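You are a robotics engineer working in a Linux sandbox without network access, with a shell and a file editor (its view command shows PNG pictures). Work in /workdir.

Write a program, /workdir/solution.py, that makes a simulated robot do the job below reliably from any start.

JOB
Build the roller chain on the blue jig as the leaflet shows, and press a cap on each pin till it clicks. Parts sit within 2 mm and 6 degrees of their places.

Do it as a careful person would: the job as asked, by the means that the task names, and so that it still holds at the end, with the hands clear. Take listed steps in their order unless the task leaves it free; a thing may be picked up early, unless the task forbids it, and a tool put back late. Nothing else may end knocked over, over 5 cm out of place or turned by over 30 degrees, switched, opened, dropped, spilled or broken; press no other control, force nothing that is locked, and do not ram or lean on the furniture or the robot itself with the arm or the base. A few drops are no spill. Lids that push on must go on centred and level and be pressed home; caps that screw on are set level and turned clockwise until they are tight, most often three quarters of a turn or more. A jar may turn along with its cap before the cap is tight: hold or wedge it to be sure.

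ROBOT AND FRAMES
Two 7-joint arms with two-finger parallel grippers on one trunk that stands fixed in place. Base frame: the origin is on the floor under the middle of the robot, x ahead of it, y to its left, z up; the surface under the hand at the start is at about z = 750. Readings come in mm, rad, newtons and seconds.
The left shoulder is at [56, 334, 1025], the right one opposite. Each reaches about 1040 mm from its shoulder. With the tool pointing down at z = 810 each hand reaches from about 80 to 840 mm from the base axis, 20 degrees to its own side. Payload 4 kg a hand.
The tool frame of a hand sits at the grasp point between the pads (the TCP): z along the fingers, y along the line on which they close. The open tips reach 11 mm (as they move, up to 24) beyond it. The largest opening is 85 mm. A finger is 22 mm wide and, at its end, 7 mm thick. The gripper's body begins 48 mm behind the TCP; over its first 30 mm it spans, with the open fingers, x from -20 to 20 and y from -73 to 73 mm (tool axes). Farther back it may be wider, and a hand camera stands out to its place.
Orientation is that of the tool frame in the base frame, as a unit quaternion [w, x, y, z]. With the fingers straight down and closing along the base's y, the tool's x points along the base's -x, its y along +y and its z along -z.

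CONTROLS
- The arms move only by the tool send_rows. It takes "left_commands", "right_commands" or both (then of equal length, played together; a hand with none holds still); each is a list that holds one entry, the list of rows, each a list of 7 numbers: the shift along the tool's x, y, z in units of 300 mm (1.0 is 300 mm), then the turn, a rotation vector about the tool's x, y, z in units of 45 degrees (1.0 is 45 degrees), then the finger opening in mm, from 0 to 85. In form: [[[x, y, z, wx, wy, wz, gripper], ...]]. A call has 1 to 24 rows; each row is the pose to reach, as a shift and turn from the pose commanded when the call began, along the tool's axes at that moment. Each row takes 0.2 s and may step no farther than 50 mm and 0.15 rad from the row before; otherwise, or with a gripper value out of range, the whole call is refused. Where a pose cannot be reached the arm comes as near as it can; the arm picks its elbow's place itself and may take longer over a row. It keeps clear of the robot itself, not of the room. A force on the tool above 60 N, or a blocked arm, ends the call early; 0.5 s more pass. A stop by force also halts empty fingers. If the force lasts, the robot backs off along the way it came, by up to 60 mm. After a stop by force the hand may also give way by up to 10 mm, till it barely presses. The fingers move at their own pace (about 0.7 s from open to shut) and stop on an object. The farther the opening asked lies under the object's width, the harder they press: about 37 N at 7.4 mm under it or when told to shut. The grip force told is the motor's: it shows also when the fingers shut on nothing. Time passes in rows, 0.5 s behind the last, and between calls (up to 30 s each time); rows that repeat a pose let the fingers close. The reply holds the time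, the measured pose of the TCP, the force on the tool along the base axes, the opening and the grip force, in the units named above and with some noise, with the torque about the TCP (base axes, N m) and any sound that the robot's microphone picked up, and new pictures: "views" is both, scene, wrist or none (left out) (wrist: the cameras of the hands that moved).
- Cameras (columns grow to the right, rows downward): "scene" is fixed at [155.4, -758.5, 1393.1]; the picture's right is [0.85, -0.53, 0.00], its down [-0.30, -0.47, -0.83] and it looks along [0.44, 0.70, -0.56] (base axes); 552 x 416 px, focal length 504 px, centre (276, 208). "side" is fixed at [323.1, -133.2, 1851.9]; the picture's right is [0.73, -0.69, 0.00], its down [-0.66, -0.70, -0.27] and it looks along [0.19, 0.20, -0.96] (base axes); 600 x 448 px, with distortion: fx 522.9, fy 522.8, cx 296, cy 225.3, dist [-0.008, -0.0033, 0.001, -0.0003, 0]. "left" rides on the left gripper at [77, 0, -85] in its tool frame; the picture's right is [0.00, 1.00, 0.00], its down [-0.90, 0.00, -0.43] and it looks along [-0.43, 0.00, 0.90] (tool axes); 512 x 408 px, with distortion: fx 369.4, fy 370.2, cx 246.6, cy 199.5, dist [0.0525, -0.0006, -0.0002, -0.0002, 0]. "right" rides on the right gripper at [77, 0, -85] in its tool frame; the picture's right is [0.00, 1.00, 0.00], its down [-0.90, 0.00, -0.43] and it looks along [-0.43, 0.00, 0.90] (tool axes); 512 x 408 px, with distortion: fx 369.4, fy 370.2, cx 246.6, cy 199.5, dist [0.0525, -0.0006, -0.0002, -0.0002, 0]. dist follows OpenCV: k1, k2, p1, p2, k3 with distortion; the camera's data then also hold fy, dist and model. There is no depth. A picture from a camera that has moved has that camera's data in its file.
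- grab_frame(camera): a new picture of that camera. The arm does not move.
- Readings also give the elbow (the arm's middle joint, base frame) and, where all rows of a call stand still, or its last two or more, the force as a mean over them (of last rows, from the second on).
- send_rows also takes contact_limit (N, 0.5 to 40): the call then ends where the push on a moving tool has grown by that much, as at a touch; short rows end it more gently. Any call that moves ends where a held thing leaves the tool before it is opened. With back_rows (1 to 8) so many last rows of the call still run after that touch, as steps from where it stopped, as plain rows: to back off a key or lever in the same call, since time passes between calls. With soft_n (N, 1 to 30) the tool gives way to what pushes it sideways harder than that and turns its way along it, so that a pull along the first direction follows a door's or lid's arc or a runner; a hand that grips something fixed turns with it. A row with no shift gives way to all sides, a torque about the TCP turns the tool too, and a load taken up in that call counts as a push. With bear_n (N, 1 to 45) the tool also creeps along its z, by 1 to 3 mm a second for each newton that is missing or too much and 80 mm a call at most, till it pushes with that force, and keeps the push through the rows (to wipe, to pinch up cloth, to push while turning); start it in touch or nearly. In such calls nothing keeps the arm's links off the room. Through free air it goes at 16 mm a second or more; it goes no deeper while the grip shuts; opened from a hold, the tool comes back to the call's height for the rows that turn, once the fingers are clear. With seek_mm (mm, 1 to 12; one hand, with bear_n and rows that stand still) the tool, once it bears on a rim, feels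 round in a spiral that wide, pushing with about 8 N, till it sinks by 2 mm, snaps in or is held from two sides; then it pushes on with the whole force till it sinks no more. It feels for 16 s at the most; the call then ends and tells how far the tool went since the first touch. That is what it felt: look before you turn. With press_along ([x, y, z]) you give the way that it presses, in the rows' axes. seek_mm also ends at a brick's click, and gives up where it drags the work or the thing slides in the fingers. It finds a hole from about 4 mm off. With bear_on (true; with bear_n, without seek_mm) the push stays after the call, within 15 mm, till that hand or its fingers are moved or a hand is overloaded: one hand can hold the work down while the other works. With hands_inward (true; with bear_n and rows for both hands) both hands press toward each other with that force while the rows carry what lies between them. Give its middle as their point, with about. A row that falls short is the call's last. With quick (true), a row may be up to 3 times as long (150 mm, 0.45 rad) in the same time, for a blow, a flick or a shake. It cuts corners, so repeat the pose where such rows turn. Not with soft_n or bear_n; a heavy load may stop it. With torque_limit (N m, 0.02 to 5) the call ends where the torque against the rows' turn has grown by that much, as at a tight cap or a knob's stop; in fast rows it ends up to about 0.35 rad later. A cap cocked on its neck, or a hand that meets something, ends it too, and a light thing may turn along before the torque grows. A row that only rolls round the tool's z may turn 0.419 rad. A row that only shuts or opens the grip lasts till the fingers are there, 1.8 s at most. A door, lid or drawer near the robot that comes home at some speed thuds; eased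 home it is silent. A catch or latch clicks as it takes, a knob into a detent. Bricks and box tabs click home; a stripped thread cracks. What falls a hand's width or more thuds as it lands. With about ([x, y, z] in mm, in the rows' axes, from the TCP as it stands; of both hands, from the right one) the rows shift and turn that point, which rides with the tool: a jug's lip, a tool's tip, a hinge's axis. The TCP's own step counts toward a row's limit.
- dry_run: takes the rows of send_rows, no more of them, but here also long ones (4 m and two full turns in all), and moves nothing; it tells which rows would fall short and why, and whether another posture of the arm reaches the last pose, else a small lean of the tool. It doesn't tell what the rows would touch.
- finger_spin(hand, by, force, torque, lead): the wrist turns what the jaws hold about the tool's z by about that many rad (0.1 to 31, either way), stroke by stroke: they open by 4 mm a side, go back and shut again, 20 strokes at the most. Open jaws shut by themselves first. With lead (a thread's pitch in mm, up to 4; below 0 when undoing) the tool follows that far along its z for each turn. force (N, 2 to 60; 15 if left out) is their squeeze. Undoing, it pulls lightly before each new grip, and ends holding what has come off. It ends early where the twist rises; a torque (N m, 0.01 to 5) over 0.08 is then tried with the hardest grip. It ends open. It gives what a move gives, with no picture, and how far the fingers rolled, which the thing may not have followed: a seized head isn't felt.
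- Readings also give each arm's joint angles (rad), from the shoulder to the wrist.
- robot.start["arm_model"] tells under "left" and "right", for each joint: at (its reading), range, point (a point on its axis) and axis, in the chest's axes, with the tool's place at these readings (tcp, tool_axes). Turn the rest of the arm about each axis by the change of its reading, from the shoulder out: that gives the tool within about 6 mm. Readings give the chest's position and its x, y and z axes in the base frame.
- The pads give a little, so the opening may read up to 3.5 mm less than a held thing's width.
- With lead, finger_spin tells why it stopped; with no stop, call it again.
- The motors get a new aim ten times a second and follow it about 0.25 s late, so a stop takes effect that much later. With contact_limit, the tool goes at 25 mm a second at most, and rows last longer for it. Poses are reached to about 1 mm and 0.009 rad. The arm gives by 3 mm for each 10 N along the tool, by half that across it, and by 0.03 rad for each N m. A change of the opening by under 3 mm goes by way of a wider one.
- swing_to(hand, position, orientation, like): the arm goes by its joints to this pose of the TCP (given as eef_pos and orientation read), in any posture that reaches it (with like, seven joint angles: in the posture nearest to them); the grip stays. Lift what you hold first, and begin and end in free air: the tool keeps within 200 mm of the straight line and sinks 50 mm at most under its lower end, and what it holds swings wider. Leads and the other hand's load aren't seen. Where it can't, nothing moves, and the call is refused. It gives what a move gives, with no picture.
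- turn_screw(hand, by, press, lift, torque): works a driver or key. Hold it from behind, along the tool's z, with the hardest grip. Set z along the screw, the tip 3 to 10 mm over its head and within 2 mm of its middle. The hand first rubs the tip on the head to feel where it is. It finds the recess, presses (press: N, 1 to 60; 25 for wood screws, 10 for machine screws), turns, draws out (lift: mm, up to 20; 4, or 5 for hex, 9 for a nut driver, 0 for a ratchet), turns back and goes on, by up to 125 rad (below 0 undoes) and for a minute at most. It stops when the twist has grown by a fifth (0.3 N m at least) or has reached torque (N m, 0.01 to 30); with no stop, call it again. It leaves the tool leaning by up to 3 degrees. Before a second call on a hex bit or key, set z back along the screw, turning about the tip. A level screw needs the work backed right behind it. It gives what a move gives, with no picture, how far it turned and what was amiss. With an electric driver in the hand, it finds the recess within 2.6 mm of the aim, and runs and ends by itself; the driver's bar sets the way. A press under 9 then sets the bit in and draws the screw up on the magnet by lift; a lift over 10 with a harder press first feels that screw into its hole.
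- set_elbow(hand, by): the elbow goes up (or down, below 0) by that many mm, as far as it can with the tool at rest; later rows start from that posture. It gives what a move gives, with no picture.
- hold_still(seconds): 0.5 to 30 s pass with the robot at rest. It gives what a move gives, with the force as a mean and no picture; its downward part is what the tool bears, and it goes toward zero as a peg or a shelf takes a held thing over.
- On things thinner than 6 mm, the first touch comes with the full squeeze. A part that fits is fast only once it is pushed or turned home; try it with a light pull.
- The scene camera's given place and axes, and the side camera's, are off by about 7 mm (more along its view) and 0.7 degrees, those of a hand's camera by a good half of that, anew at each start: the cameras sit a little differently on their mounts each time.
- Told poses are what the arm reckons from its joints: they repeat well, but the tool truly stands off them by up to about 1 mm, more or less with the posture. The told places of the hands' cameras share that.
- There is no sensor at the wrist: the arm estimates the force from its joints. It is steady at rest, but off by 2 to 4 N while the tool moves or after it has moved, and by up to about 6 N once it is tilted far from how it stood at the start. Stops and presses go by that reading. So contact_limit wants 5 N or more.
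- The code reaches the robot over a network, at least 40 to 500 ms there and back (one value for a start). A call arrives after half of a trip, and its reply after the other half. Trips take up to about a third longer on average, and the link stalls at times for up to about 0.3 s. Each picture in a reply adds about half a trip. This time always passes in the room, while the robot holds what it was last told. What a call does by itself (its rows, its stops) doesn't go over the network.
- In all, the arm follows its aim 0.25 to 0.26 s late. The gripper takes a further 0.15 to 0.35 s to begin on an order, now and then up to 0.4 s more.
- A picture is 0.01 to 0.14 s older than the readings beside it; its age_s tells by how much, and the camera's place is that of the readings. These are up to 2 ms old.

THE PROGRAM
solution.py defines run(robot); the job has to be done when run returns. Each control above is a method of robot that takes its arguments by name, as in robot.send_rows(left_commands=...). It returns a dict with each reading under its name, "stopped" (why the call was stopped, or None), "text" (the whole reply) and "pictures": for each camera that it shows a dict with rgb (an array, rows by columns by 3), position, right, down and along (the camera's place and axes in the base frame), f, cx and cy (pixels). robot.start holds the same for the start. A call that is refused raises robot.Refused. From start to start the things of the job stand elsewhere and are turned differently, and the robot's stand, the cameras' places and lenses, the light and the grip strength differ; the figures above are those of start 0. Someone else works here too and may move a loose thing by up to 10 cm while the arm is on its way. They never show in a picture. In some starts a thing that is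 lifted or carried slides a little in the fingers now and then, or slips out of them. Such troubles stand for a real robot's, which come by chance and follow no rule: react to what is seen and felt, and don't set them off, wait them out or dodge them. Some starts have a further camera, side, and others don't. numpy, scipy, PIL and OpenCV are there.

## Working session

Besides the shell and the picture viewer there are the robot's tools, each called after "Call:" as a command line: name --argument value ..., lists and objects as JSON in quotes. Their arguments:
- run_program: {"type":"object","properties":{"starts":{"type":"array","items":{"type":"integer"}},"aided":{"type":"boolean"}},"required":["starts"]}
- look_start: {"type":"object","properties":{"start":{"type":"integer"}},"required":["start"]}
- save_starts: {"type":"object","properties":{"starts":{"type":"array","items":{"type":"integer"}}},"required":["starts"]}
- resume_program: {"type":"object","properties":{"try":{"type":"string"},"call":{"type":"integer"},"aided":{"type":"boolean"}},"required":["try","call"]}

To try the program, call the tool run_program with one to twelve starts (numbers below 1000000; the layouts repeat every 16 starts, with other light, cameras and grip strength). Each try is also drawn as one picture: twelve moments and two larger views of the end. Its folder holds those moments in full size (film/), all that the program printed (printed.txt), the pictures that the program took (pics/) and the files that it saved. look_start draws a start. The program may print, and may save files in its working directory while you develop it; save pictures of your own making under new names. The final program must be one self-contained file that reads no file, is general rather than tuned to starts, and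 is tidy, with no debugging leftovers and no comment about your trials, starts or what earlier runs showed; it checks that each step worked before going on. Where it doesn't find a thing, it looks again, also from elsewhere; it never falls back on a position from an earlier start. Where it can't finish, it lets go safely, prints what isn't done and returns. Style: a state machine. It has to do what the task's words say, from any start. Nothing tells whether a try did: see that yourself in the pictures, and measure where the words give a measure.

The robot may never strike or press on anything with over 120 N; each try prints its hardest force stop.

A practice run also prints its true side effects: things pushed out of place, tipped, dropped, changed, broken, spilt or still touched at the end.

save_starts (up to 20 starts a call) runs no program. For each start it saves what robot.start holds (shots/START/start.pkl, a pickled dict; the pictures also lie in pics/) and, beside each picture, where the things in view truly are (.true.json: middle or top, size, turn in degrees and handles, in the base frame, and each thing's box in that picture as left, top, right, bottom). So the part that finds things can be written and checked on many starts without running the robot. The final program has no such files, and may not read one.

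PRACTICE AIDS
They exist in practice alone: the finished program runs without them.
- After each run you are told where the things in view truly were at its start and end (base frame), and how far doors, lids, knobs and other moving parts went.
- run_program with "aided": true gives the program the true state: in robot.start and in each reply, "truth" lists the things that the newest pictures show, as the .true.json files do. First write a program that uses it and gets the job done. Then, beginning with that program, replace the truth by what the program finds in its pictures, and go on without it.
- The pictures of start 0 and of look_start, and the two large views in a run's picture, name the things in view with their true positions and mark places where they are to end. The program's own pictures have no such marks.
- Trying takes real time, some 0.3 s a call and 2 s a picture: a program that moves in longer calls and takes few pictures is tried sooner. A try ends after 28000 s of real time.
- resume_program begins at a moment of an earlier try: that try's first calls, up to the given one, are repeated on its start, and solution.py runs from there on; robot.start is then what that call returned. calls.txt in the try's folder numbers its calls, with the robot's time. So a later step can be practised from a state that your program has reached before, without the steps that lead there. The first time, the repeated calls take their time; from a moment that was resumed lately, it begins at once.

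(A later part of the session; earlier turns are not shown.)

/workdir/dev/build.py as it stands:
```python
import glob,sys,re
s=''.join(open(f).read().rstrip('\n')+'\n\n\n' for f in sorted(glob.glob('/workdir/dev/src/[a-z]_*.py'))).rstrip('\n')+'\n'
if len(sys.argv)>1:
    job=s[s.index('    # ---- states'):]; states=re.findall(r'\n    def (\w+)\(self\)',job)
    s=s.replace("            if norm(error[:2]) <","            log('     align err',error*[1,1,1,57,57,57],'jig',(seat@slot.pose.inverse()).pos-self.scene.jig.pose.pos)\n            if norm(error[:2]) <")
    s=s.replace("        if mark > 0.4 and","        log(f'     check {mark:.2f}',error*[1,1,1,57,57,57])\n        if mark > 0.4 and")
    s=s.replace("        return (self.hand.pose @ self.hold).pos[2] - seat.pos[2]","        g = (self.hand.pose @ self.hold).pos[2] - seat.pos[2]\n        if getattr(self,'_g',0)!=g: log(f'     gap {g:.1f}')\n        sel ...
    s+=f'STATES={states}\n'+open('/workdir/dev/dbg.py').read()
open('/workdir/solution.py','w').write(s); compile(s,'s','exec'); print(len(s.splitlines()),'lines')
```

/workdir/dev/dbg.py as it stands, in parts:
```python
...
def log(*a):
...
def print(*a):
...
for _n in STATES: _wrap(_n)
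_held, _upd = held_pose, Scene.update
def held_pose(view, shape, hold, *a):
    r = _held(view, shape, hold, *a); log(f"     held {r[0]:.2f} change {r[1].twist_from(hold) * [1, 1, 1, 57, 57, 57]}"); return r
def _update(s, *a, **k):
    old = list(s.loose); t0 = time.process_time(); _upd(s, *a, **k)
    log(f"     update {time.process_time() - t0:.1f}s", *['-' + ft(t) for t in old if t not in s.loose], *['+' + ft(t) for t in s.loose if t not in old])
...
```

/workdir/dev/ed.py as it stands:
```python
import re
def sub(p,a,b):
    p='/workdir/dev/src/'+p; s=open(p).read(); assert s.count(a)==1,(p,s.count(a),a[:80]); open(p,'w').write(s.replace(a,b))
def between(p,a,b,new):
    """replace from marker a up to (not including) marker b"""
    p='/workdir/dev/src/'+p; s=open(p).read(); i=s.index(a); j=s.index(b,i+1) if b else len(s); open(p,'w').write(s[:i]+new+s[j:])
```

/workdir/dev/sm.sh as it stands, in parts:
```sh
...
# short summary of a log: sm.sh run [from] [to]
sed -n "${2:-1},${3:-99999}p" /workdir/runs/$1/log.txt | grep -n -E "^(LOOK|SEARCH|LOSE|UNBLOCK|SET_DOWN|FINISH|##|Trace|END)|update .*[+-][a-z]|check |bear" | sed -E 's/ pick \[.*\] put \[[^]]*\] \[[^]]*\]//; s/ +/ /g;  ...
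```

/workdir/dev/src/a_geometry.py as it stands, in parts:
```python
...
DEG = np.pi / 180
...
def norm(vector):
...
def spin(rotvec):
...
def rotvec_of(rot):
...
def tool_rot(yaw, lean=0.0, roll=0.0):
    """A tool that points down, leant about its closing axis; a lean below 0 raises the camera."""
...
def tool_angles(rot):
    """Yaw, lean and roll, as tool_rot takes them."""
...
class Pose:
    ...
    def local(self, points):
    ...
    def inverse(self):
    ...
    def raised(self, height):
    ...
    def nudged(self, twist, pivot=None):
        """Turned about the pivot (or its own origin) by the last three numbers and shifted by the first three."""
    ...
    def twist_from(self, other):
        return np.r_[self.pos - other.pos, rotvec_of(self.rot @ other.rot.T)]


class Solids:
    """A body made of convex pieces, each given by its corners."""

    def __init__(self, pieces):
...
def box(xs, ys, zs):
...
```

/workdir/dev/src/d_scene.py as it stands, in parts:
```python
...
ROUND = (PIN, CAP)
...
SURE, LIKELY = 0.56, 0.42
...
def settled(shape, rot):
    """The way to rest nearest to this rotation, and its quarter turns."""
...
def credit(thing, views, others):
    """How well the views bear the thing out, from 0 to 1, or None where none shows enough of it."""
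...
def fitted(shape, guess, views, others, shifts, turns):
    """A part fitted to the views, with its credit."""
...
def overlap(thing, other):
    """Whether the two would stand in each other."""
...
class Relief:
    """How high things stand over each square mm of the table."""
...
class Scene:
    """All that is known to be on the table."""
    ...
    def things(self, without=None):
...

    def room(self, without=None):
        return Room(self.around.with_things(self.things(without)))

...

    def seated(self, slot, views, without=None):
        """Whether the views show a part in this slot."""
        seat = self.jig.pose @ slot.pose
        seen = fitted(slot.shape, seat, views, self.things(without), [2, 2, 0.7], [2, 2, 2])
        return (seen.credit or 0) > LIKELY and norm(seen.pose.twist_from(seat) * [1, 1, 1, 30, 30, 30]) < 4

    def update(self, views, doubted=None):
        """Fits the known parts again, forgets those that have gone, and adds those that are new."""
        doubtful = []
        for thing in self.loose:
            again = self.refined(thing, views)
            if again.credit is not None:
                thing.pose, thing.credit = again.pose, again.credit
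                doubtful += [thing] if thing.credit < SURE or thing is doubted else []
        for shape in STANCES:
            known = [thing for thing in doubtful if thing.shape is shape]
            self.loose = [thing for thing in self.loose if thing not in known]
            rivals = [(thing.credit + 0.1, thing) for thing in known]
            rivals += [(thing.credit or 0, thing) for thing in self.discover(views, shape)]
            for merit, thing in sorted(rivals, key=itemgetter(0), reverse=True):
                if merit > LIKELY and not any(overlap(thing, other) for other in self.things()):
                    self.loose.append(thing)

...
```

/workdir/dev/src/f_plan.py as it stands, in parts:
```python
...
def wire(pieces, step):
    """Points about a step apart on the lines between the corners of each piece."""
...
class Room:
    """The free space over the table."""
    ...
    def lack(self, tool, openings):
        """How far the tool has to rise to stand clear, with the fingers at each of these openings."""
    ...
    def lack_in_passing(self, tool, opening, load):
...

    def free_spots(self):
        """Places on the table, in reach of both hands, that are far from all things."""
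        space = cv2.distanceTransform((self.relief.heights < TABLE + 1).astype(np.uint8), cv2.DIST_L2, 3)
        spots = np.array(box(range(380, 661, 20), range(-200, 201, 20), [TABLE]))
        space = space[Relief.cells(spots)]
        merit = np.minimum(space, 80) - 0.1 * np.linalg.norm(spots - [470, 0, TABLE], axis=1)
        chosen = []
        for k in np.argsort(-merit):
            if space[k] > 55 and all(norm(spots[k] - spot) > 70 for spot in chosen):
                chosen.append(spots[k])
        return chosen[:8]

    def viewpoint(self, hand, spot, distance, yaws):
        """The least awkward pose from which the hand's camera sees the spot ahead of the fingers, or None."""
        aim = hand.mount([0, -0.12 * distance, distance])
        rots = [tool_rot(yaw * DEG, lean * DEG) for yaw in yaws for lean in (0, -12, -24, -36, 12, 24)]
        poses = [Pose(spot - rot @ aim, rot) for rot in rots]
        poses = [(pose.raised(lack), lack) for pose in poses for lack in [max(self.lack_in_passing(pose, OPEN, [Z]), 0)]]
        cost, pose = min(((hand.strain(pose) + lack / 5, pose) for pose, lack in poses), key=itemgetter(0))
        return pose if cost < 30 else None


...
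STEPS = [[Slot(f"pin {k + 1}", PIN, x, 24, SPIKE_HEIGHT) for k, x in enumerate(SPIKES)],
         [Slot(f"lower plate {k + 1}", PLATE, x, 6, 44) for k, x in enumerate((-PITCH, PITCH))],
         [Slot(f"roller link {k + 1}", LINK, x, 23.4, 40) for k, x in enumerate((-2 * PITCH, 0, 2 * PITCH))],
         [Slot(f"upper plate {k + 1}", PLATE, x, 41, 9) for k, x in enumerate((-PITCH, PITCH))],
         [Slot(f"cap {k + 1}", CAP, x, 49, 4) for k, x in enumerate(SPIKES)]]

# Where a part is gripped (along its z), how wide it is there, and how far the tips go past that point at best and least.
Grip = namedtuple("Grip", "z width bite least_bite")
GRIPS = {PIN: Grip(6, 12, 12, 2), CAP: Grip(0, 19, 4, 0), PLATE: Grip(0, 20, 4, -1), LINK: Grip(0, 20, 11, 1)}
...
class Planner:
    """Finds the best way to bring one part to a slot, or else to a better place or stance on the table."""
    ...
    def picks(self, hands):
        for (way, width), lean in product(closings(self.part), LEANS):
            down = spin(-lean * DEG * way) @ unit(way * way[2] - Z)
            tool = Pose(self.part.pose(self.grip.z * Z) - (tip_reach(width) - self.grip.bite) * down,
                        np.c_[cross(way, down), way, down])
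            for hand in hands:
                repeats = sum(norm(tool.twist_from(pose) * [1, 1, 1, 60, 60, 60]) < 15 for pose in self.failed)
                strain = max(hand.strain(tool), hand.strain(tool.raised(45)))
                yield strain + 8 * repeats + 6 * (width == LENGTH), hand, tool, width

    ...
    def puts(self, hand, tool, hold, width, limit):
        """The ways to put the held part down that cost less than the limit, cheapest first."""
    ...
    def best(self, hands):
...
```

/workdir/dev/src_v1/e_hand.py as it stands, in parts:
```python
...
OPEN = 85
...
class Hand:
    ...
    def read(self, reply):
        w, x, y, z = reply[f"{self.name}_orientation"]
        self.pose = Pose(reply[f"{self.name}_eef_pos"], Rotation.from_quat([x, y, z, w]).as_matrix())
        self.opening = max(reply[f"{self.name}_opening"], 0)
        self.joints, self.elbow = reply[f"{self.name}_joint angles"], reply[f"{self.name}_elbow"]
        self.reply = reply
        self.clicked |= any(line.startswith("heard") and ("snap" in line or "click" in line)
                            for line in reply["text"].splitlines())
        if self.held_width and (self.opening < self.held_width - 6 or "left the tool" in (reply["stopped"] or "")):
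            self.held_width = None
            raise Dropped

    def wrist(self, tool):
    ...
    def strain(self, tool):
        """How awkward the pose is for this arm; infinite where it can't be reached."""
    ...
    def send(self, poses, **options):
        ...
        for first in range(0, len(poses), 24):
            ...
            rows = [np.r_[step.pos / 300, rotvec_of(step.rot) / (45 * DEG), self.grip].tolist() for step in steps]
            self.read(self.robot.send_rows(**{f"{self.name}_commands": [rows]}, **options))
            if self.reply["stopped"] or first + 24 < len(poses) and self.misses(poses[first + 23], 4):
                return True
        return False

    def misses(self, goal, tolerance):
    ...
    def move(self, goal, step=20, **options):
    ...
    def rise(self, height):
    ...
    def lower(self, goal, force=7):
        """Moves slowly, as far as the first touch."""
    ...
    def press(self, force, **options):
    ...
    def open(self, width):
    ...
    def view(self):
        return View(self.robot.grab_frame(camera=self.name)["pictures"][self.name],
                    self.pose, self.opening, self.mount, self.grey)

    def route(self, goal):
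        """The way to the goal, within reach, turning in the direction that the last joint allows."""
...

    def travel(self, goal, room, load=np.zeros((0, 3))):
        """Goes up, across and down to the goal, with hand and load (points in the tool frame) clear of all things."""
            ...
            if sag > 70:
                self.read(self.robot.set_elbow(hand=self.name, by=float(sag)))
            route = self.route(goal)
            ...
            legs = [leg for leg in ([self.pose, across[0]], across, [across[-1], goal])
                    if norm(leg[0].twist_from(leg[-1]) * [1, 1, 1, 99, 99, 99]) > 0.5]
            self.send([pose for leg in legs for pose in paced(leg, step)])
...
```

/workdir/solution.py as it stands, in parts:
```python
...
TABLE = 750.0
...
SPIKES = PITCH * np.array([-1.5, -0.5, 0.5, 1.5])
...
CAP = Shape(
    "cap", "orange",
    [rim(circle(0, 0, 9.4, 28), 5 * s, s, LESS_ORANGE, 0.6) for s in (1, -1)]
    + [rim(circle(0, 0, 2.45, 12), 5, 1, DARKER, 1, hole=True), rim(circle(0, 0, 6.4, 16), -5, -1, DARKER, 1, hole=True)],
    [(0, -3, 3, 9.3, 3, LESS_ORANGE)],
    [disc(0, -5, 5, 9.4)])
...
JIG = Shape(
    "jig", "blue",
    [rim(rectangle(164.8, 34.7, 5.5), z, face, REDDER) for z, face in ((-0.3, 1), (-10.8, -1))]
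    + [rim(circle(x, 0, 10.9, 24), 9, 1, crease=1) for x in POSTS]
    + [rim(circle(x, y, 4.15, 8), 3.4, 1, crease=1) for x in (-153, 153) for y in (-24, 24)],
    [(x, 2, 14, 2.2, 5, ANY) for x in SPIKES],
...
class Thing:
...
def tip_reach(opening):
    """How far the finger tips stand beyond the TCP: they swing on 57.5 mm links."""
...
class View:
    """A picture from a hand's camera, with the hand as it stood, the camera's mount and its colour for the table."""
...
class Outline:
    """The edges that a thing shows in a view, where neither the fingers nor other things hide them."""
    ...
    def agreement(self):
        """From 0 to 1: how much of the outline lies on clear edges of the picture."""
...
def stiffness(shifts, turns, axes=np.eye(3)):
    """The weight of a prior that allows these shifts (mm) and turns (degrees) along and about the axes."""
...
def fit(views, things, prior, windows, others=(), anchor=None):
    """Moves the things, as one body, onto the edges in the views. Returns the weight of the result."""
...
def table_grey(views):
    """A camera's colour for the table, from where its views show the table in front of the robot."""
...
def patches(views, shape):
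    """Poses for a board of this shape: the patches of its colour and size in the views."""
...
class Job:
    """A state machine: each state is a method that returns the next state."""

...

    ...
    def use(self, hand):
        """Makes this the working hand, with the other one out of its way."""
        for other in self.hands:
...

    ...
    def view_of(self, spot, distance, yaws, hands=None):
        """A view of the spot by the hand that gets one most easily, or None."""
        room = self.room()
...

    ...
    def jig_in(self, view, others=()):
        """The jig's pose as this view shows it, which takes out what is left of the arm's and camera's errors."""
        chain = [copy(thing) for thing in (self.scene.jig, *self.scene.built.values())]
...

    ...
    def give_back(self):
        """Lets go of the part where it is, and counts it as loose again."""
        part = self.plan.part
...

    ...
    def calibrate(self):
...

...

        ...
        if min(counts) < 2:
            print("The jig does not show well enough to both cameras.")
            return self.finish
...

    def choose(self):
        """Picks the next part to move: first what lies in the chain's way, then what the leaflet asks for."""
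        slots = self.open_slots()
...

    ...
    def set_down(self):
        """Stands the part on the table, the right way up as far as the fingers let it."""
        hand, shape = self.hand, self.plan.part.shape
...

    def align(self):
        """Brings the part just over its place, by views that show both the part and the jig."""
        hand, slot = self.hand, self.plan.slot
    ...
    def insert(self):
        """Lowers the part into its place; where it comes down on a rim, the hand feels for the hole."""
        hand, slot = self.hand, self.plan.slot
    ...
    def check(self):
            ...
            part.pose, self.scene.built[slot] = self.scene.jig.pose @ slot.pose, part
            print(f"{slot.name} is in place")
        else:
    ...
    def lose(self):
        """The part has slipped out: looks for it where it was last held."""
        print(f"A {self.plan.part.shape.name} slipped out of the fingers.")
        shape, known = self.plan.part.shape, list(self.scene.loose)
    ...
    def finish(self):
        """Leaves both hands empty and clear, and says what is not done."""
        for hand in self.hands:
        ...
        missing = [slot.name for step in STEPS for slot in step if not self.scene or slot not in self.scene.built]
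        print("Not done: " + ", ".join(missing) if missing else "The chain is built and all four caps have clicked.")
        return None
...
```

```bash
cd /workdir; python3 tr.py 4 | grep rest; cd dev; python3 - <<'E'
from ed import *
sub('e_hand.py','''        self.reply = reply
        self.clicked |= any(line.startswith("heard") and ("snap" in line or "click" in line)
                            for line in reply["text"].splitlines())
''','''        self.stopped = reply["stopped"]
''')
sub('e_hand.py','''"left the tool" in (reply["stopped"] or "")):
            self.held_width = None
            raise Dropped
''','''"left the tool" in (self.stopped or "")):
            self.held_width = None
            raise Dropped

    def call(self, control, **arguments):
        """Uses one of the robot's controls, and listens for a cap's click."""
        try:
            reply = control(**arguments)
        except self.robot.Refused as refusal:
            raise Blocked from refusal
        self.clicked |= any(line.startswith("heard") and ("snap" in line or "click" in line)
                            for line in reply["text"].splitlines())
        return reply
''')
sub('e_hand.py','''self.read(self.robot.send_rows(**{f"{self.name}_commands": [rows]}, **options))
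            if self.reply["stopped"] or''','''self.read(self.call(self.robot.send_rows, **{f"{self.name}_commands": [rows]}, **options))
            if self.stopped or''')
sub('e_hand.py','self.robot.grab_frame(camera=self.name)','self.call(self.robot.grab_frame, camera=self.name)')
sub('e_hand.py','self.robot.set_elbow(hand=self.name','self.call(self.robot.set_elbow, hand=self.name')
E
cat > src/g_job.py <<'E'
# ---------------------------------------------------------------- the job

# Poses for looking over the table with the left hand (x, y, z, yaw, lean); the right hand mirrors them.
SURVEYS = [[(400, 390, 1050, 15, 0), (400, 130, 1050, 0, 0), (620, 130, 1020, 0, 10), (620, 390, 1020, 15, 10),
            (560, 470, 1020, 75, 0)],
           [(420, 400, 1020, 170, -24), (420, 130, 1020, 150, -24), (640, 130, 1020, 160, -24),
            (640, 400, 1020, 180, -24)]]
# Spots to look at in a search, and for each round of it the camera's distance and its yaws to choose from.
SEARCH_SPOTS = np.array(box((380, 580, 780), range(-500, 501, 200), [TABLE]))
SEARCH_ROUNDS = [(290, (-30, 0, 30)), (240, (150, 180, -150)), (240, (60, 90, 120)), (240, (-60, -90, -120))]
MOST_TRIES, MOST_SETBACKS = 90, 8


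def held_pose(view, shape, hold):
    """A held part's pose in the tool frame: as gripped, unless it has clearly slid. None where it isn't made out."""
    def match(guess, shifts, turns):
        part = Thing(shape, view.tool @ guess)
        fit([view], [part], stiffness(shifts, turns, view.tool.rot), (8, 5, 3, 2, 2), anchor=view.tool @ hold)
        return Outline(view, part).agreement(), view.tool.inverse() @ part.pose

    mark, pose = match(hold, [2, 0.8, 0.15], [0.4, 0.5, 1.5])
    if mark < 0.66:
        guesses = [hold.nudged(np.r_[x, 0, z, angle * DEG * Y])
                   for x, z, angle in product((-5, 0, 5), (-3, 3), (-15, -7, 0, 7, 15))]
        better, slid = max((match(guess, [3, 0.8, 2], [1, 5, 1.5]) for guess in guesses), key=itemgetter(0))
        if better > max(mark + 0.12, 0.45) and 2.5 < slid.distance(pose, 30) < 18:
            mark, pose = better, slid
    return pose if mark > 0.3 else None


class Job:
    """A state machine: each state is a method that returns the next state."""

    def __init__(self, robot):
        self.hands = [Hand(robot, "left"), Hand(robot, "right")]
        self.hand = self.scene = self.plan = self.hold = self.seat = None
        self.surveys, self.to_search, self.failed_picks = [], [], []
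        self.tries, self.attempts, self.pushed = 0, 0, False
        self.setbacks = Counter()

    def run(self):
        state = self.survey
        while state:
            try:
                state = state()
            except Dropped:
                state = self.lose
            except Blocked:
                state = self.unblock

    # ---- helpers

    def room(self):
        return self.scene.room() if self.scene else Room(Relief(Relief().heights + 200))

    def use(self, hand):
        """Makes this the working hand, with the other one out of its way."""
        for other in self.hands:
            if other is not hand and other.misses(other.home, 20):
                self.hand = other
                other.travel(other.home, self.room())
        self.hand = hand

    def view_from(self, hand, pose):
        self.use(hand)
        hand.travel(pose, self.room())
        hand.open(OPEN)
        return hand.view()

    def view_of(self, spot, distance, yaws, hands):
        """A view of the spot by the hand that gets one most easily, or None."""
        room = self.room()
        options = [(hand.strain(pose) + 3 * (hand is not self.hand), hand, pose) for hand in hands
                   for pose in [room.viewpoint(hand, spot, distance, yaws)] if pose]
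        with suppress(Blocked):
            return self.view_from(*min(options, key=itemgetter(0))[1:]) if options else None

    def open_slots(self):
        """The empty slots of the leaflet's first step that isn't done."""
        steps = ([slot for slot in step if slot not in self.scene.built] for step in STEPS)
        return next(filter(None, steps), [])

    def in_the_way(self, part):
        corners = self.scene.jig.pose.local(part.pose(part.shape.solids.corners))
        return (abs(corners[:, :2]) < [145, 32]).all(1).any()

    def plan_for(self, part):
        if part not in self.scene.loose or self.setbacks[part] >= MOST_SETBACKS:
            return None
        slots = [slot for slot in self.open_slots() if slot.shape is part.shape]
        return Planner(self.scene, part, slots, self.failed_picks).best(self.hands)

    def plan_search(self, middle, first=()):
        """Lines up the views of a search: the given spots first, then outward from the middle, round by round."""
        spots = [*first, *sorted(SEARCH_SPOTS, key=lambda spot: norm(spot - middle))]
        self.to_search = [(spot, distance, yaws) for distance, yaws in SEARCH_ROUNDS for spot in spots]

    def jig_in(self, view, held):
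        """The jig's pose as this view shows it, which takes out what is left of the arm's and camera's errors."""
        chain = [copy(thing) for thing in (self.scene.jig, *self.scene.built.values())]
        fit([view], chain, stiffness([1.5, 1.5, 0.7], [0.15, 0.15, 0.3]), (6, 4, 3, 2, 2), [*self.scene.loose, held])
        return chain[0].pose

    def gap(self):
        """How far the held part stands above its seat."""
        return (self.hand.pose @ self.hold).pos[2] - self.seat.pos[2]

    def is_home(self):
        return self.hand.clicked if self.plan.part.shape is CAP else self.gap() < 2.5

    def let_go(self):
        """Lets go of the part where it is, and counts it as loose again."""
        part = self.plan.part
        part.pose = self.hand.pose @ self.hold
        if part.shape not in ROUND and part.pose.rot[2, 2] < 0:
            part.pose = part.pose @ Pose(rot=spin(np.pi * X))
        self.scene.loose.append(part)
        self.hand.open(min(self.plan.width + 12, OPEN))
        self.hand.rise(45)

    def count_in(self, slot):
        part = Thing(slot.shape, self.scene.jig.pose @ slot.pose)
        self.scene.loose = [other for other in self.scene.loose if other.shape is not part.shape or not overlap(part, other)]
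        self.scene.built[slot] = part
        self.plan_search(part.pose.pos)
        print(f"{slot.name} is in place")

    # ---- states

    def survey(self):
        """Looks over the table until it has found the jig."""
        for poses in SURVEYS:
            for hand, (x, y, z, yaw, lean) in product(self.hands, poses):
                with suppress(Blocked):
                    pose = Pose([x, y * hand.side, z], tool_rot(yaw * hand.side * DEG, lean * DEG))
                    self.surveys.append((hand, self.view_from(hand, pose)))
            for hand in self.hands:
                hand.grey = table_grey([view for owner, view in self.surveys if owner is hand])
            views = [hand.renewed(view) for hand, view in self.surveys]
            guess = next(patches(views, JIG), None)
            if guess:
                self.scene = Scene(Thing(JIG, guess), views)
                return self.calibrate
        print("The jig was not found.")
        return self.finish

    def calibrate(self):
        """Calibrates both cameras on the jig, and then finds the parts in the survey's views."""
        seen, jig = list(self.surveys), self.scene.jig.pose
        for hand in self.hands[::-1]:
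            for along, distance, yaws in ((-30, 290, (90, 75)), (30, 210, (150, 180)), (0, 250, (-90, -120)),
                                          (60, 170, (-150, 180))):
                view = self.view_of(jig.pos + along * hand.side * Y, distance, np.multiply(yaws, hand.side), [hand])
                seen += [(hand, view)] if view else []
        by_hand = [[hand.renewed(view) for owner, view in seen if owner is hand] for hand in self.hands]
        mounts, jig, counts = calibrate(by_hand, [hand.mount for hand in self.hands], jig)
        if min(counts) < 2:
            print("The jig does not show well enough to both cameras.")
            return self.finish
        for hand, mount in zip(self.hands, mounts):
            hand.mount = mount
        views = [hand.renewed(view) for hand, view in self.surveys]
        self.scene = Scene(Thing(JIG, jig), views)
        self.scene.update(views)
        self.plan_search(jig.pos)
        return self.choose

    def choose(self):
        """Picks the next part to move: first what lies in the chain's way, then what the leaflet asks for."""
        slots = self.open_slots()
        if not slots or self.tries > MOST_TRIES:
            return self.finish
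        wanted = [part for part in self.scene.loose if part.shape is slots[0].shape or self.in_the_way(part)]
        wanted.sort(key=lambda part: (self.setbacks[part] // 2, not self.in_the_way(part), part.credit < SURE,
                                      -abs(part.pose.pos[1])))
        self.plan = next(filter(None, map(self.plan_for, wanted)), None)
        return self.look if self.plan else self.search

    def search(self):
        """Looks at one place after the other until a part of the wanted kind turns up."""
        slots, known = self.open_slots(), list(self.scene.loose)
        while self.to_search:
            view = self.view_of(*self.to_search.pop(0), self.hands)
            if view:
                self.scene.update([view])
                for slot in slots:
                    if slot.shape is not CAP and self.scene.seated(slot, [view], SURE):
                        self.count_in(slot)
                        return self.choose
                if any(part.shape is slots[0].shape and part not in known for part in self.scene.loose):
                    return self.choose
        print(f"No {slots[0].shape.name} was found that the hands can take.")
        return self.finish

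    def look(self):
        """Takes two close looks at the part, and plans the grip from them."""
        hand, part, pick = self.plan.hand, self.plan.part, self.plan.pick
        self.tries += 1
        room = self.room()
        beside = min((room.cleared(pick @ Pose([0, y, -100])) for y in (-70, 70)), key=hand.strain)
        views = [self.view_from(hand, pose) for pose in (beside, room.cleared(pick @ Pose(-75 * Z)))
                 if hand.strain(pose) < np.inf]
        self.scene.update(views, part)
        self.plan = self.plan_for(part)
        if self.plan and self.plan.hand is hand and part.credit > LIKELY and norm(self.plan.pick.pos - pick.pos) < 25:
            return self.grasp
        self.setbacks[part] += 1
        return self.choose

    def grasp(self):
        """Closes the fingers on the part, and checks by their opening that they hold it."""
        hand, part, pick = self.hand, self.plan.part, self.plan.pick
        room = self.room()
        hand.open(self.plan.opening)
        hand.travel(pick.raised(room.lack(pick, [0, hand.grip]) + 5), room)
        touched = hand.lower(pick)
        if hand.pose.pos[2] < pick.pos[2] + 3:
            if touched:
                hand.move(hand.pose.raised(1.2))
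            tool = hand.pose
            hand.open(0)
            if abs(hand.opening - self.plan.width) < 3.5:
                hand.held_width, self.hold, self.attempts = hand.opening, tool.inverse() @ part.pose, 0
                self.hold.pos[1] = 0
                self.scene.loose.remove(part)
                return self.carry
            hand.open(self.plan.opening)
        hand.rise(50)
        self.failed_picks.append(pick)
        self.setbacks[part] += 1
        return self.look if self.setbacks[part] < MOST_SETBACKS else self.choose

    def carry(self):
        slot, load = self.plan.slot, self.hold(wire(self.plan.part.shape.solids.pieces, 10))
        self.hand.travel(self.plan.put.raised(slot.entry + 22 if slot else 22), self.room(), load)
        return self.align if slot else self.set_down

    def put_aside(self):
        """Gives up this grip: the part goes to a free spot on the table, or else back to where it was."""
        hand, plan = self.hand, self.plan
        self.setbacks[plan.part] += 1
        planner = Planner(self.scene, Thing(plan.part.shape, hand.pose @ self.hold), [], [])
        put = next(planner.puts(hand, hand.pose, self.hold, plan.width, 200), None)
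        self.plan = plan._replace(put=put[2] if put else plan.pick, slot=None)
        return self.carry

    def set_down(self):
        """Stands the part on the table, the right way up as far as the fingers let it."""
        hand, part = self.hand, self.plan.part
        self.hold = held_pose(hand.view(), part.shape, self.hold) or self.hold
        now = hand.pose @ self.hold
        goal = Pose([*now.pos[:2], TABLE]) @ settled(part.shape, now.rot)[0] @ self.hold.inverse()
        hand.move(goal.raised(self.room().lack(goal, [hand.opening]) + 10))
        hand.lower(goal.raised(-8), 6)
        self.let_go()
        self.setbacks[part] += 1
        self.plan = self.plan_for(part)
        return self.look if self.plan else self.choose

    def align(self):
        """Brings the part just over its place, by views that show both the part and the jig."""
        hand, slot, room = self.hand, self.plan.slot, self.room()
        for _ in range(5):
            view = hand.view()
            hold = held_pose(view, slot.shape, self.hold)
            if not hold:
                return self.put_aside
            self.hold, now = hold, hand.pose @ hold
            seat = self.jig_in(view, Thing(slot.shape, now)) @ slot.pose
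            heading = seat.rot.T @ now.rot[:, 0]
            yaw = np.arctan2(heading[1], heading[0])
            self.seat = seat @ Pose(rot=spin((yaw if slot.shape in ROUND else np.pi * round(yaw / np.pi)) * Z))
            put = self.seat @ hold.inverse()
            if hand.strain(put) == np.inf or room.lack(put, [hand.opening]) > 4:
                return self.put_aside
            error = self.seat.raised(slot.entry + 5).twist_from(now)
            if norm(error[:2]) < 1.2 and abs(error[2]) < 3 and norm(error[3:]) < 2 * DEG:
                return self.insert
            hand.move(put.raised(slot.entry + 5))
        return self.put_aside

    def insert(self):
        """Lowers the part into its place; where it comes down on a rim, the hand feels for the hole."""
        hand, entry, put = self.hand, self.plan.slot.entry, self.seat @ self.hold.inverse()
        hand.clicked = self.pushed = False
        self.attempts += 1
        hand.move(put.raised(entry + 3))
        hand.lower(put.raised(-6))
        if not self.is_home():
            hand.press(6, seek_mm=1 + 2 * self.attempts)
        if not self.is_home():
            hand.lower(hand.pose.raised(-self.gap() - 6), 12)
        if self.is_home() or self.gap() < max(entry - 6, 2.5):
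            self.let_go()
            return self.check
        if 2.5 < abs(entry - self.gap()) < 8:
            self.hold = hand.pose.inverse() @ (hand.pose @ self.hold).raised(entry - self.gap())
        hand.rise(10)
        return self.align if self.attempts < 3 else self.put_aside

    def check(self):
        """Looks whether the part sits in its place."""
        hand, part, slot = self.hand, self.plan.part, self.plan.slot
        hand.open(OPEN)
        view = hand.view()
        seated = self.scene.seated(slot, [view], LIKELY, part)
        if seated and (hand.clicked or part.shape is not CAP):
            self.scene.loose.remove(part)
            self.count_in(slot)
        elif not self.pushed and (seated or part.shape is not CAP):
            return self.push
        else:
            self.setbacks[part] += 1
            self.scene.update([view], part)
        return self.choose

    def push(self):
        """Presses a part that is on its pins, but not home, with the shut finger tips."""
        hand, part = self.hand, self.plan.part
        self.pushed = True
        over = hand.pose
        home = Pose(self.seat.pos + (part.shape.height / 2 + tip_reach(0)) * Z, tool_rot(tool_angles(over.rot)[0]))
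        hand.open(0)
        hand.move(home.raised(max(part.pose.pos[2] - self.seat.pos[2], 0) + 12))
        hand.lower(home.raised(-6), 20 if part.shape is CAP else 8)
        hand.rise(30)
        hand.move(over)
        return self.check

    def lose(self):
        """The part has slipped out: the search for it begins where it was last held."""
        print(f"A {self.plan.part.shape.name} slipped out of the fingers.")
        lost_at = np.r_[self.hand.pose.pos[:2], TABLE]
        self.hand.rise(20)
        self.plan_search(lost_at, [lost_at, np.r_[self.plan.pick.pos[:2], TABLE]])
        for _ in range(2):
            view = self.view_of(*self.to_search.pop(0), self.hands)
            self.scene.update([view] if view else [])
            if self.scene.count(self.plan.part.shape) >= sum(slot.shape is self.plan.part.shape for slot in SLOTS):
                break
        return self.choose

    def unblock(self):
        """The arm fell short, so that way of gripping the part is avoided from now on."""
        self.tries += 1
        if self.tries > MOST_TRIES or not self.plan:
            return self.finish
        self.failed_picks.append(self.plan.pick)
        self.setbacks[self.plan.part] += 1
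        return self.put_aside if self.hand.held_width else self.choose

    def finish(self):
        """Leaves both hands empty and clear, and says what is not done."""
        for hand in self.hands:
            with suppress(Blocked, Dropped):
                if hand.held_width:
                    hand.lower(hand.pose.raised(TABLE - hand.pose.pos[2]), 6)
                    hand.open(min(hand.opening + 12, OPEN))
                hand.travel(hand.home, self.room())
        missing = [slot.name for slot in SLOTS if not self.scene or slot not in self.scene.built]
        print("Not done: " + ", ".join(missing) if missing else "The chain is built and all four caps have clicked.")
        return None


def run(robot):
    Job(robot).run()
E
python3 - <<'E'
from ed import *
sub('a_geometry.py','''rotvec_of(self.rot @ other.rot.T)]
''','''rotvec_of(self.rot @ other.rot.T)]

    def distance(self, other, lever):
        """How far apart the two poses are, with a turn counted at a lever of this length."""
        return norm(self.twist_from(other) * np.repeat([1, lever], 3))
''')
sub('e_hand.py','''if norm(leg[0].twist_from(leg[-1]) * [1, 1, 1, 99, 99, 99]) > 0.5]''','''if leg[0].distance(leg[-1], 100) > 0.5]''')
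sub('f_plan.py','''sum(norm(tool.twist_from(pose) * [1, 1, 1, 60, 60, 60]) < 15 for pose in self.failed)''','''sum(tool.distance(pose, 60) < 15 for pose in self.failed)''')
sub('e_hand.py','''    def route(self, goal):''','''    def renewed(self, view):
        """An earlier view of this hand's camera, with the present calibration."""
        return View(view.picture, view.tool, view.opening, self.mount, self.grey)

    def route(self, goal):''')
sub('f_plan.py','''    def free_spots(self):''','''    def cleared(self, tool):
        """The pose, raised till the open hand passes over all things."""
        return tool.raised(max(self.lack_in_passing(tool, OPEN, [Z]), 0))

    def free_spots(self):''')
sub('f_plan.py','''        poses = [Pose(spot - rot @ aim, rot) for rot in rots]
        poses = [(pose.raised(lack), lack) for pose in poses for lack in [max(self.lack_in_passing(pose, OPEN, [Z]), 0)]]
        cost, pose = min(((hand.strain(pose) + lack / 5, pose) for pose, lack in poses), key=itemgetter(0))
''','''        poses = [(pose, self.cleared(pose)) for pose in (Pose(spot - rot @ aim, rot) for rot in rots)]
        cost, pose = min(((hand.strain(clear) + norm(clear.pos - pose.pos) / 5, clear) for pose, clear in poses),
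                         key=itemgetter(0))
''')
sub('f_plan.py','''for k, x in enumerate(SPIKES)]]

''','''for k, x in enumerate(SPIKES)]]
SLOTS = [slot for step in STEPS for slot in step]

''')
between('d_scene.py','    def seated','    def update','''    def seated(self, slot, views, least, without=None):
        """Whether the views show a part in this slot, with at least that credit."""
        seat = self.jig.pose @ slot.pose
        seen = fitted(slot.shape, seat, views, self.things(without), [2, 2, 0.7], [2, 2, 2])
        return (seen.credit or 0) > least and seen.pose.distance(seat, 30) < 4

''')
sub('d_scene.py','''    def room(self, without=None):''','''    def count(self, shape):
        return sum(thing.shape is shape for thing in self.things())

    def room(self, without=None):''')
open('build.py','w').write('''import glob,sys,re
s=''.join(open(f).read().rstrip('\\n')+'\\n\\n\\n' for f in sorted(glob.glob('/workdir/dev/src/[a-z]_*.py'))).rstrip('\\n')+'\\n'
def before(mark,line):
    global s
    assert s.count(mark)==1,(mark,s.count(mark)); i=s.index(mark); j=s.rindex('\\n',0,i)+1
    ind=re.match(' *',s[j:]).group(); s=s[:j]+ind+line+'\\n'+s[j:]
if len(sys.argv)>1:
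    job=s[s.index('    # ---- states'):]; states=re.findall(r'\\n    def (\\w+)\\(self\\)',job)
    before("if norm(error[:2]) <","log('     align err',error*[1,1,1,57,57,57],'jig',(seat@slot.pose.inverse()).pos-self.scene.jig.pose.pos)")
    before("return (seen.credit or 0) > least","log(f'     check {slot.name} {seen.credit or 0:.2f}',seen.pose.twist_from(seat)*[1,1,1,57,57,57])")
    before("return self.hand.clicked if self.plan","log(f'     gap {self.gap():.1f}')")
    before("return pose if mark >","log(f'     held {mark:.2f} change',pose.twist_from(hold)*[1,1,1,57,57,57])")
    s+=f'STATES={states}\\n'+open('/workdir/dev/dbg.py').read()
open('/workdir/solution.py','w').write(s); compile(s,'s','exec'); print(len(s.splitlines()),'lines')
''')
s=open('dbg.py').read()
i=s.index('_held, _upd'); j=s.index('def _update')
s=s[:i]+'_upd = Scene.update\n'+s[j:]
s=s.replace("    old = list(s.loose); t0","    old = list(s.loose); t0")
open('dbg.py','w').write(s)
E
sed -i 's/SET_DOWN|FINISH/SET_DOWN|PUT_ASIDE|PUSH|FINISH/' sm.sh; python3 build.py dev; python3 -m pyflakes ../solution.py 2>&1 | head
```

```text
1575 lines
python3.13: No module named pyflakes
```

Call:
run_program --starts '[0,1,6,10,12,15]' --aided true

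```text
start 0: the program ran to its end; ended at 1255 s after 476 calls; force stops 0; side effects: none; picture: runs/014_start0/film.png
truly, at the start (base frame, mm): chain pin middle [544.0, 379.0, 774.0], turned -107.0 degrees; outer plate middle [637.0, -195.0, 770.0], turned 10.0 degrees; chain pin middle [797.0, 142.0, 774.0], turned 79.0 degrees; outer plate middle [647.0, -248.0, 770.0], turned 10.0 degrees; chain pin middle [717.0, 266.0, 774.0], turned 118.0 degrees; outer plate middle [657.0, -301.0, 770.0], turned 10.0 degrees; chain pin middle [774.0, 9.0, 774.0], turned -17.0 degrees; outer plate middle [666.0, -354.0, 770.0], turned 10.0 degrees; roller link middle [425.0, 152.0, 765.0], turned 74.0 degrees; roller link middle [749.0, 76.0, 765.0], turned -99.0 degrees; roller link middle [736.0, -174.0, 765.0], turned 78.0 degrees; retaining cap middle [720.0, 218.0, 755.0], turned 159.0 degrees; retaining cap middle [724.0, 162.0, 755.0], turned -104.0 degrees; retaining cap middle [593.0, -445.0, 755.0], turned 119.0 degrees; retaining cap middle [529.0, -300.0, 755.0], turned -139.0 degrees; pin stand middle [600.0, 310.0, 763.0], turned -90.0 degrees
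truly, at the end (base frame, mm): chain pin middle [640.0, 85.0, 786.0], turned -108.0 degrees; outer plate middle [627.0, -181.0, 763.0], turned 2.0 degrees; chain pin middle [640.0, -15.0, 786.0], turned 78.0 degrees; outer plate middle [640.0, 60.0, 768.0], turned 90.0 degrees; chain pin middle [640.0, 35.0, 786.0], turned 117.0 degrees; outer plate middle [640.0, -40.0, 768.0], turned 90.0 degrees; chain pin middle [640.0, -65.0, 786.0], turned -17.0 degrees; outer plate middle [641.0, -165.0, 758.0], turned 0.0 degrees; roller link middle [640.0, 110.0, 786.0], turned 90.0 degrees; roller link middle [640.0, 10.0, 786.0], turned -90.0 degrees; roller link middle [640.0, -90.0, 786.0], turned 90.0 degrees; retaining cap middle [720.0, 218.0, 755.0], turned 159.0 degrees; retaining cap middle [724.0, 162.0, 755.0], turned -104.0 degrees; retaining cap middle [593.0, -445.0, 755.0], turned 119.0 degrees; retaining cap middle [529.0, -300.0, 755.0], turned -139.0 degrees; vee block middle [400.0, -650.0, 771.0], turned 0.0 degrees
A plate slipped out of the fingers.
No plate was found that the hands can take.
Not done: upper plate 1, upper plate 2, cap 1, cap 2, cap 3, cap 4

start 1: the program ran to its end; ended at 892 s after 382 calls; force stops 0; side effects: none; picture: runs/014_start1/film.png
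truly, at the start (base frame, mm): chain pin middle [664.0, -72.0, 786.0], turned -141.0 degrees; outer plate middle [644.0, -309.0, 770.0], turned -6.0 degrees; chain pin middle [733.0, 326.0, 774.0], turned -42.0 degrees; outer plate middle [638.0, -363.0, 770.0], turned -6.0 degrees; chain pin middle [716.0, -124.0, 757.0], turned 100.0 degrees; outer plate middle [632.0, -416.0, 770.0], turned -6.0 degrees; chain pin middle [806.0, 243.0, 774.0], turned -179.0 degrees; outer plate middle [626.0, -470.0, 770.0], turned -6.0 degrees; roller link middle [498.0, -24.0, 765.0], turned 15.0 degrees; roller link middle [680.0, 161.0, 765.0], turned 103.0 degrees; roller link middle [839.0, 156.0, 765.0], turned -132.0 degrees; retaining cap middle [772.0, -281.0, 755.0], turned -68.0 degrees; retaining cap middle [719.0, -451.0, 755.0], turned -106.0 degrees; retaining cap middle [510.0, -526.0, 755.0], turned -107.0 degrees; retaining cap middle [492.0, -231.0, 755.0], turned 42.0 degrees; plate rest middle [635.0, -389.0, 759.0], turned -96.0 degrees
truly, at the end (base frame, mm): chain pin middle [640.0, -15.0, 786.0], turned -140.0 degrees; outer plate middle [640.0, -140.0, 803.0], turned 90.0 degrees; chain pin middle [640.0, -65.0, 786.0], turned -73.0 degrees; outer plate middle [640.0, -40.0, 803.0], turned 90.0 degrees; chain pin middle [640.0, -165.0, 786.0], turned 57.0 degrees; outer plate middle [640.0, -40.0, 768.0], turned 90.0 degrees; chain pin middle [640.0, -115.0, 786.0], turned 151.0 degrees; outer plate middle [640.0, -140.0, 768.0], turned 90.0 degrees; roller link middle [640.0, -90.0, 786.0], turned 90.0 degrees; roller link middle [640.0, 10.0, 786.0], turned 90.0 degrees; roller link middle [640.0, -190.0, 786.0], turned -90.0 degrees; retaining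 cap middle [640.0, -65.0, 811.0], turned -54.0 degrees; retaining cap middle [640.0, -115.0, 811.0], turned -106.0 degrees; retaining cap middle [640.0, -165.0, 811.0], turned -107.0 degrees; retaining cap middle [640.0, -15.0, 811.0], turned 41.0 degrees; plate rest middle [635.0, -389.0, 759.0], turned -96.0 degrees
The chain is built and all four caps have clicked.

start 6: the program ran to its end; ended at 594 s after 320 calls; force stops 0; side effects: none; picture: runs/014_start6/film.png
truly, at the start (base frame, mm): chain pin middle [606.0, 142.0, 774.0], turned -127.0 degrees; outer plate middle [494.0, -190.0, 770.0], turned -33.0 degrees; chain pin middle [632.0, 212.0, 774.0], turned 76.0 degrees; outer plate middle [465.0, -236.0, 770.0], turned -33.0 degrees; chain pin middle [594.0, 236.0, 774.0], turned 99.0 degrees; outer plate middle [436.0, -281.0, 770.0], turned -33.0 degrees; chain pin middle [680.0, -53.0, 774.0], turned -67.0 degrees; outer plate middle [406.0, -327.0, 770.0], turned -33.0 degrees; roller link middle [560.0, 449.0, 765.0], turned 17.0 degrees; roller link middle [652.0, 344.0, 765.0], turned -92.0 degrees; roller link middle [450.0, -1.0, 765.0], turned -107.0 degrees; retaining cap middle [512.0, 24.0, 755.0], turned -3.0 degrees; retaining cap middle [727.0, -144.0, 755.0], turned 2.0 degrees; retaining cap middle [612.0, -411.0, 755.0], turned -110.0 degrees; retaining cap middle [674.0, -134.0, 755.0], turned -25.0 degrees; plate rest middle [450.0, -258.0, 759.0], turned -123.0 degrees
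truly, at the end (base frame, mm): chain pin middle [590.0, -15.0, 786.0], turned -127.0 degrees; outer plate middle [591.0, -90.0, 803.0], turned 90.0 degrees; chain pin middle [590.0, -65.0, 786.0], turned 77.0 degrees; outer plate middle [590.0, 10.0, 768.0], turned 90.0 degrees; chain pin middle [590.0, 35.0, 786.0], turned 100.0 degrees; outer plate middle [590.0, 10.0, 803.0], turned 90.0 degrees; chain pin middle [590.0, -115.0, 786.0], turned -66.0 degrees; outer plate middle [590.0, -89.0, 768.0], turned 90.0 degrees; roller link middle [590.0, 60.0, 786.0], turned -90.0 degrees; roller link middle [590.0, -140.0, 786.0], turned -90.0 degrees; roller link middle [591.0, -40.0, 786.0], turned -90.0 degrees; retaining cap middle [590.0, 35.0, 811.0], turned -4.0 degrees; retaining cap middle [590.0, -15.0, 811.0], turned 2.0 degrees; retaining cap middle [590.0, -115.0, 811.0], turned -111.0 degrees; retaining cap middle [590.0, -65.0, 811.0], turned -25.0 degrees; plate rest middle [450.0, -258.0, 759.0], turned -123.0 degrees
The chain is built and all four caps have clicked.

start 10: the program ran to its end; ended at 625 s after 321 calls; force stops 0; side effects: none; picture: runs/014_start10/film.png
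truly, at the start (base frame, mm): chain pin middle [489.0, 319.0, 774.0], turned -141.0 degrees; outer plate middle [505.0, -191.0, 770.0], turned -9.0 degrees; chain pin middle [534.0, 323.0, 774.0], turned 170.0 degrees; outer plate middle [496.0, -244.0, 770.0], turned -9.0 degrees; chain pin middle [495.0, 255.0, 774.0], turned -152.0 degrees; outer plate middle [487.0, -298.0, 770.0], turned -9.0 degrees; chain pin middle [568.0, 231.0, 788.0], turned 74.0 degrees; outer plate middle [479.0, -351.0, 770.0], turned -9.0 degrees; roller link middle [387.0, -73.0, 765.0], turned 61.0 degrees; roller link middle [662.0, 239.0, 765.0], turned -67.0 degrees; roller link middle [643.0, -331.0, 765.0], turned -130.0 degrees; retaining cap middle [710.0, -392.0, 755.0], turned 49.0 degrees; retaining cap middle [489.0, 5.0, 755.0], turned -21.0 degrees; retaining cap middle [739.0, -189.0, 755.0], turned 42.0 degrees; retaining cap middle [675.0, -235.0, 755.0], turned -117.0 degrees; plate rest middle [492.0, -271.0, 759.0], turned -99.0 degrees
truly, at the end (base frame, mm): chain pin middle [590.0, -115.0, 786.0], turned -170.0 degrees; outer plate middle [590.0, -140.0, 803.0], turned 90.0 degrees; chain pin middle [590.0, -65.0, 786.0], turned 171.0 degrees; outer plate middle [590.0, -40.0, 803.0], turned 90.0 degrees; chain pin middle [590.0, -165.0, 786.0], turned 178.0 degrees; outer plate middle [590.0, -140.0, 768.0], turned 90.0 degrees; chain pin middle [590.0, -15.0, 786.0], turned 74.0 degrees; outer plate middle [590.0, -40.0, 768.0], turned 90.0 degrees; roller link middle [590.0, -90.0, 786.0], turned 90.0 degrees; roller link middle [590.0, -190.0, 786.0], turned -90.0 degrees; roller link middle [590.0, 10.0, 786.0], turned -90.0 degrees; retaining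 cap middle [590.0, -165.0, 811.0], turned 49.0 degrees; retaining cap middle [590.0, -15.0, 811.0], turned -23.0 degrees; retaining cap middle [590.0, -65.0, 811.0], turned 40.0 degrees; retaining cap middle [590.0, -115.0, 811.0], turned -116.0 degrees; plate rest middle [492.0, -271.0, 759.0], turned -99.0 degrees
The chain is built and all four caps have clicked.

start 12: the program ran to its end; ended at 680 s after 369 calls; force stops 0; side effects: none; picture: runs/014_start12/film.png
truly, at the start (base frame, mm): chain pin middle [708.0, 215.0, 774.0], turned -4.0 degrees; outer plate middle [442.0, -326.0, 770.0], turned -24.0 degrees; chain pin middle [538.0, -2.0, 786.0], turned -3.0 degrees; outer plate middle [420.0, -375.0, 770.0], turned -24.0 degrees; chain pin middle [544.0, -50.0, 786.0], turned -132.0 degrees; outer plate middle [399.0, -425.0, 770.0], turned -24.0 degrees; chain pin middle [427.0, -73.0, 774.0], turned 85.0 degrees; outer plate middle [377.0, -474.0, 770.0], turned -24.0 degrees; roller link middle [586.0, 156.0, 765.0], turned -125.0 degrees; roller link middle [338.0, 10.0, 765.0], turned -164.0 degrees; roller link middle [634.0, -22.0, 765.0], turned 95.0 degrees; retaining cap middle [640.0, -135.0, 755.0], turned 31.0 degrees; retaining cap middle [428.0, 83.0, 755.0], turned 115.0 degrees; retaining cap middle [669.0, -373.0, 755.0], turned -139.0 degrees; retaining cap middle [622.0, -304.0, 755.0], turned -117.0 degrees; pin stand middle [500.0, 210.0, 763.0], turned -90.0 degrees
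truly, at the end (base frame, mm): chain pin middle [540.0, -165.0, 786.0], turned -34.0 degrees; outer plate middle [540.0, -140.0, 803.0], turned 90.0 degrees; chain pin middle [540.0, -15.0, 786.0], turned -2.0 degrees; outer plate middle [540.0, -40.0, 803.0], turned 90.0 degrees; chain pin middle [540.0, -65.0, 786.0], turned -131.0 degrees; outer plate middle [540.0, -140.0, 768.0], turned 90.0 degrees; chain pin middle [540.0, -115.0, 786.0], turned 85.0 degrees; outer plate middle [540.0, -40.0, 768.0], turned 90.0 degrees; roller link middle [540.0, 10.0, 786.0], turned 90.0 degrees; roller link middle [540.0, -190.0, 786.0], turned -90.0 degrees; roller link middle [540.0, -90.0, 786.0], turned 90.0 degrees; retaining cap middle [540.0, -15.0, 811.0], turned 34.0 degrees; retaining cap middle [540.0, -115.0, 811.0], turned 114.0 degrees; retaining cap middle [540.0, -65.0, 811.0], turned -139.0 degrees; retaining cap middle [540.0, -165.0, 811.0], turned -114.0 degrees; plate rest middle [410.0, -400.0, 759.0], turned -114.0 degrees
The chain is built and all four caps have clicked.

start 15: the program ran to its end; ended at 559 s after 320 calls; force stops 0; side effects: none; picture: runs/014_start15/film.png
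truly, at the start (base frame, mm): chain pin middle [772.0, 251.0, 774.0], turned 39.0 degrees; outer plate middle [572.0, -234.0, 770.0], turned 3.0 degrees; chain pin middle [498.0, 184.0, 774.0], turned 46.0 degrees; outer plate middle [575.0, -288.0, 770.0], turned 3.0 degrees; chain pin middle [572.0, 39.0, 786.0], turned 30.0 degrees; outer plate middle [578.0, -342.0, 770.0], turned 3.0 degrees; chain pin middle [516.0, -19.0, 774.0], turned 133.0 degrees; outer plate middle [581.0, -396.0, 770.0], turned 3.0 degrees; roller link middle [626.0, 371.0, 765.0], turned -92.0 degrees; roller link middle [426.0, 185.0, 765.0], turned 59.0 degrees; roller link middle [663.0, 86.0, 765.0], turned -1.0 degrees; retaining cap middle [516.0, -148.0, 755.0], turned 52.0 degrees; retaining cap middle [711.0, -51.0, 755.0], turned 179.0 degrees; retaining cap middle [465.0, -346.0, 755.0], turned -17.0 degrees; retaining cap middle [412.0, -239.0, 755.0], turned -104.0 degrees; pin stand middle [550.0, 310.0, 763.0], turned -90.0 degrees
truly, at the end (base frame, mm): chain pin middle [590.0, 85.0, 786.0], turned 39.0 degrees; outer plate middle [590.0, 61.0, 803.0], turned 90.0 degrees; chain pin middle [590.0, -15.0, 786.0], turned 46.0 degrees; outer plate middle [590.0, -39.0, 803.0], turned 90.0 degrees; chain pin middle [590.0, 35.0, 786.0], turned 29.0 degrees; outer plate middle [590.0, 61.0, 768.0], turned 90.0 degrees; chain pin middle [590.0, -65.0, 786.0], turned 134.0 degrees; outer plate middle [590.0, -40.0, 768.0], turned 90.0 degrees; roller link middle [590.0, 11.0, 786.0], turned 90.0 degrees; roller link middle [590.0, -89.0, 786.0], turned 90.0 degrees; roller link middle [590.0, 110.0, 786.0], turned -90.0 degrees; retaining cap middle [590.0, 35.0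, 811.0], turned 52.0 degrees; retaining cap middle [590.0, 85.0, 811.0], turned 179.0 degrees; retaining cap middle [590.0, -65.0, 811.0], turned -16.0 degrees; retaining cap middle [590.0, -15.0, 811.0], turned -99.0 degrees; vee block middle [350.0, -650.0, 771.0], turned 0.0 degrees
The chain is built and all four caps have clicked.
```

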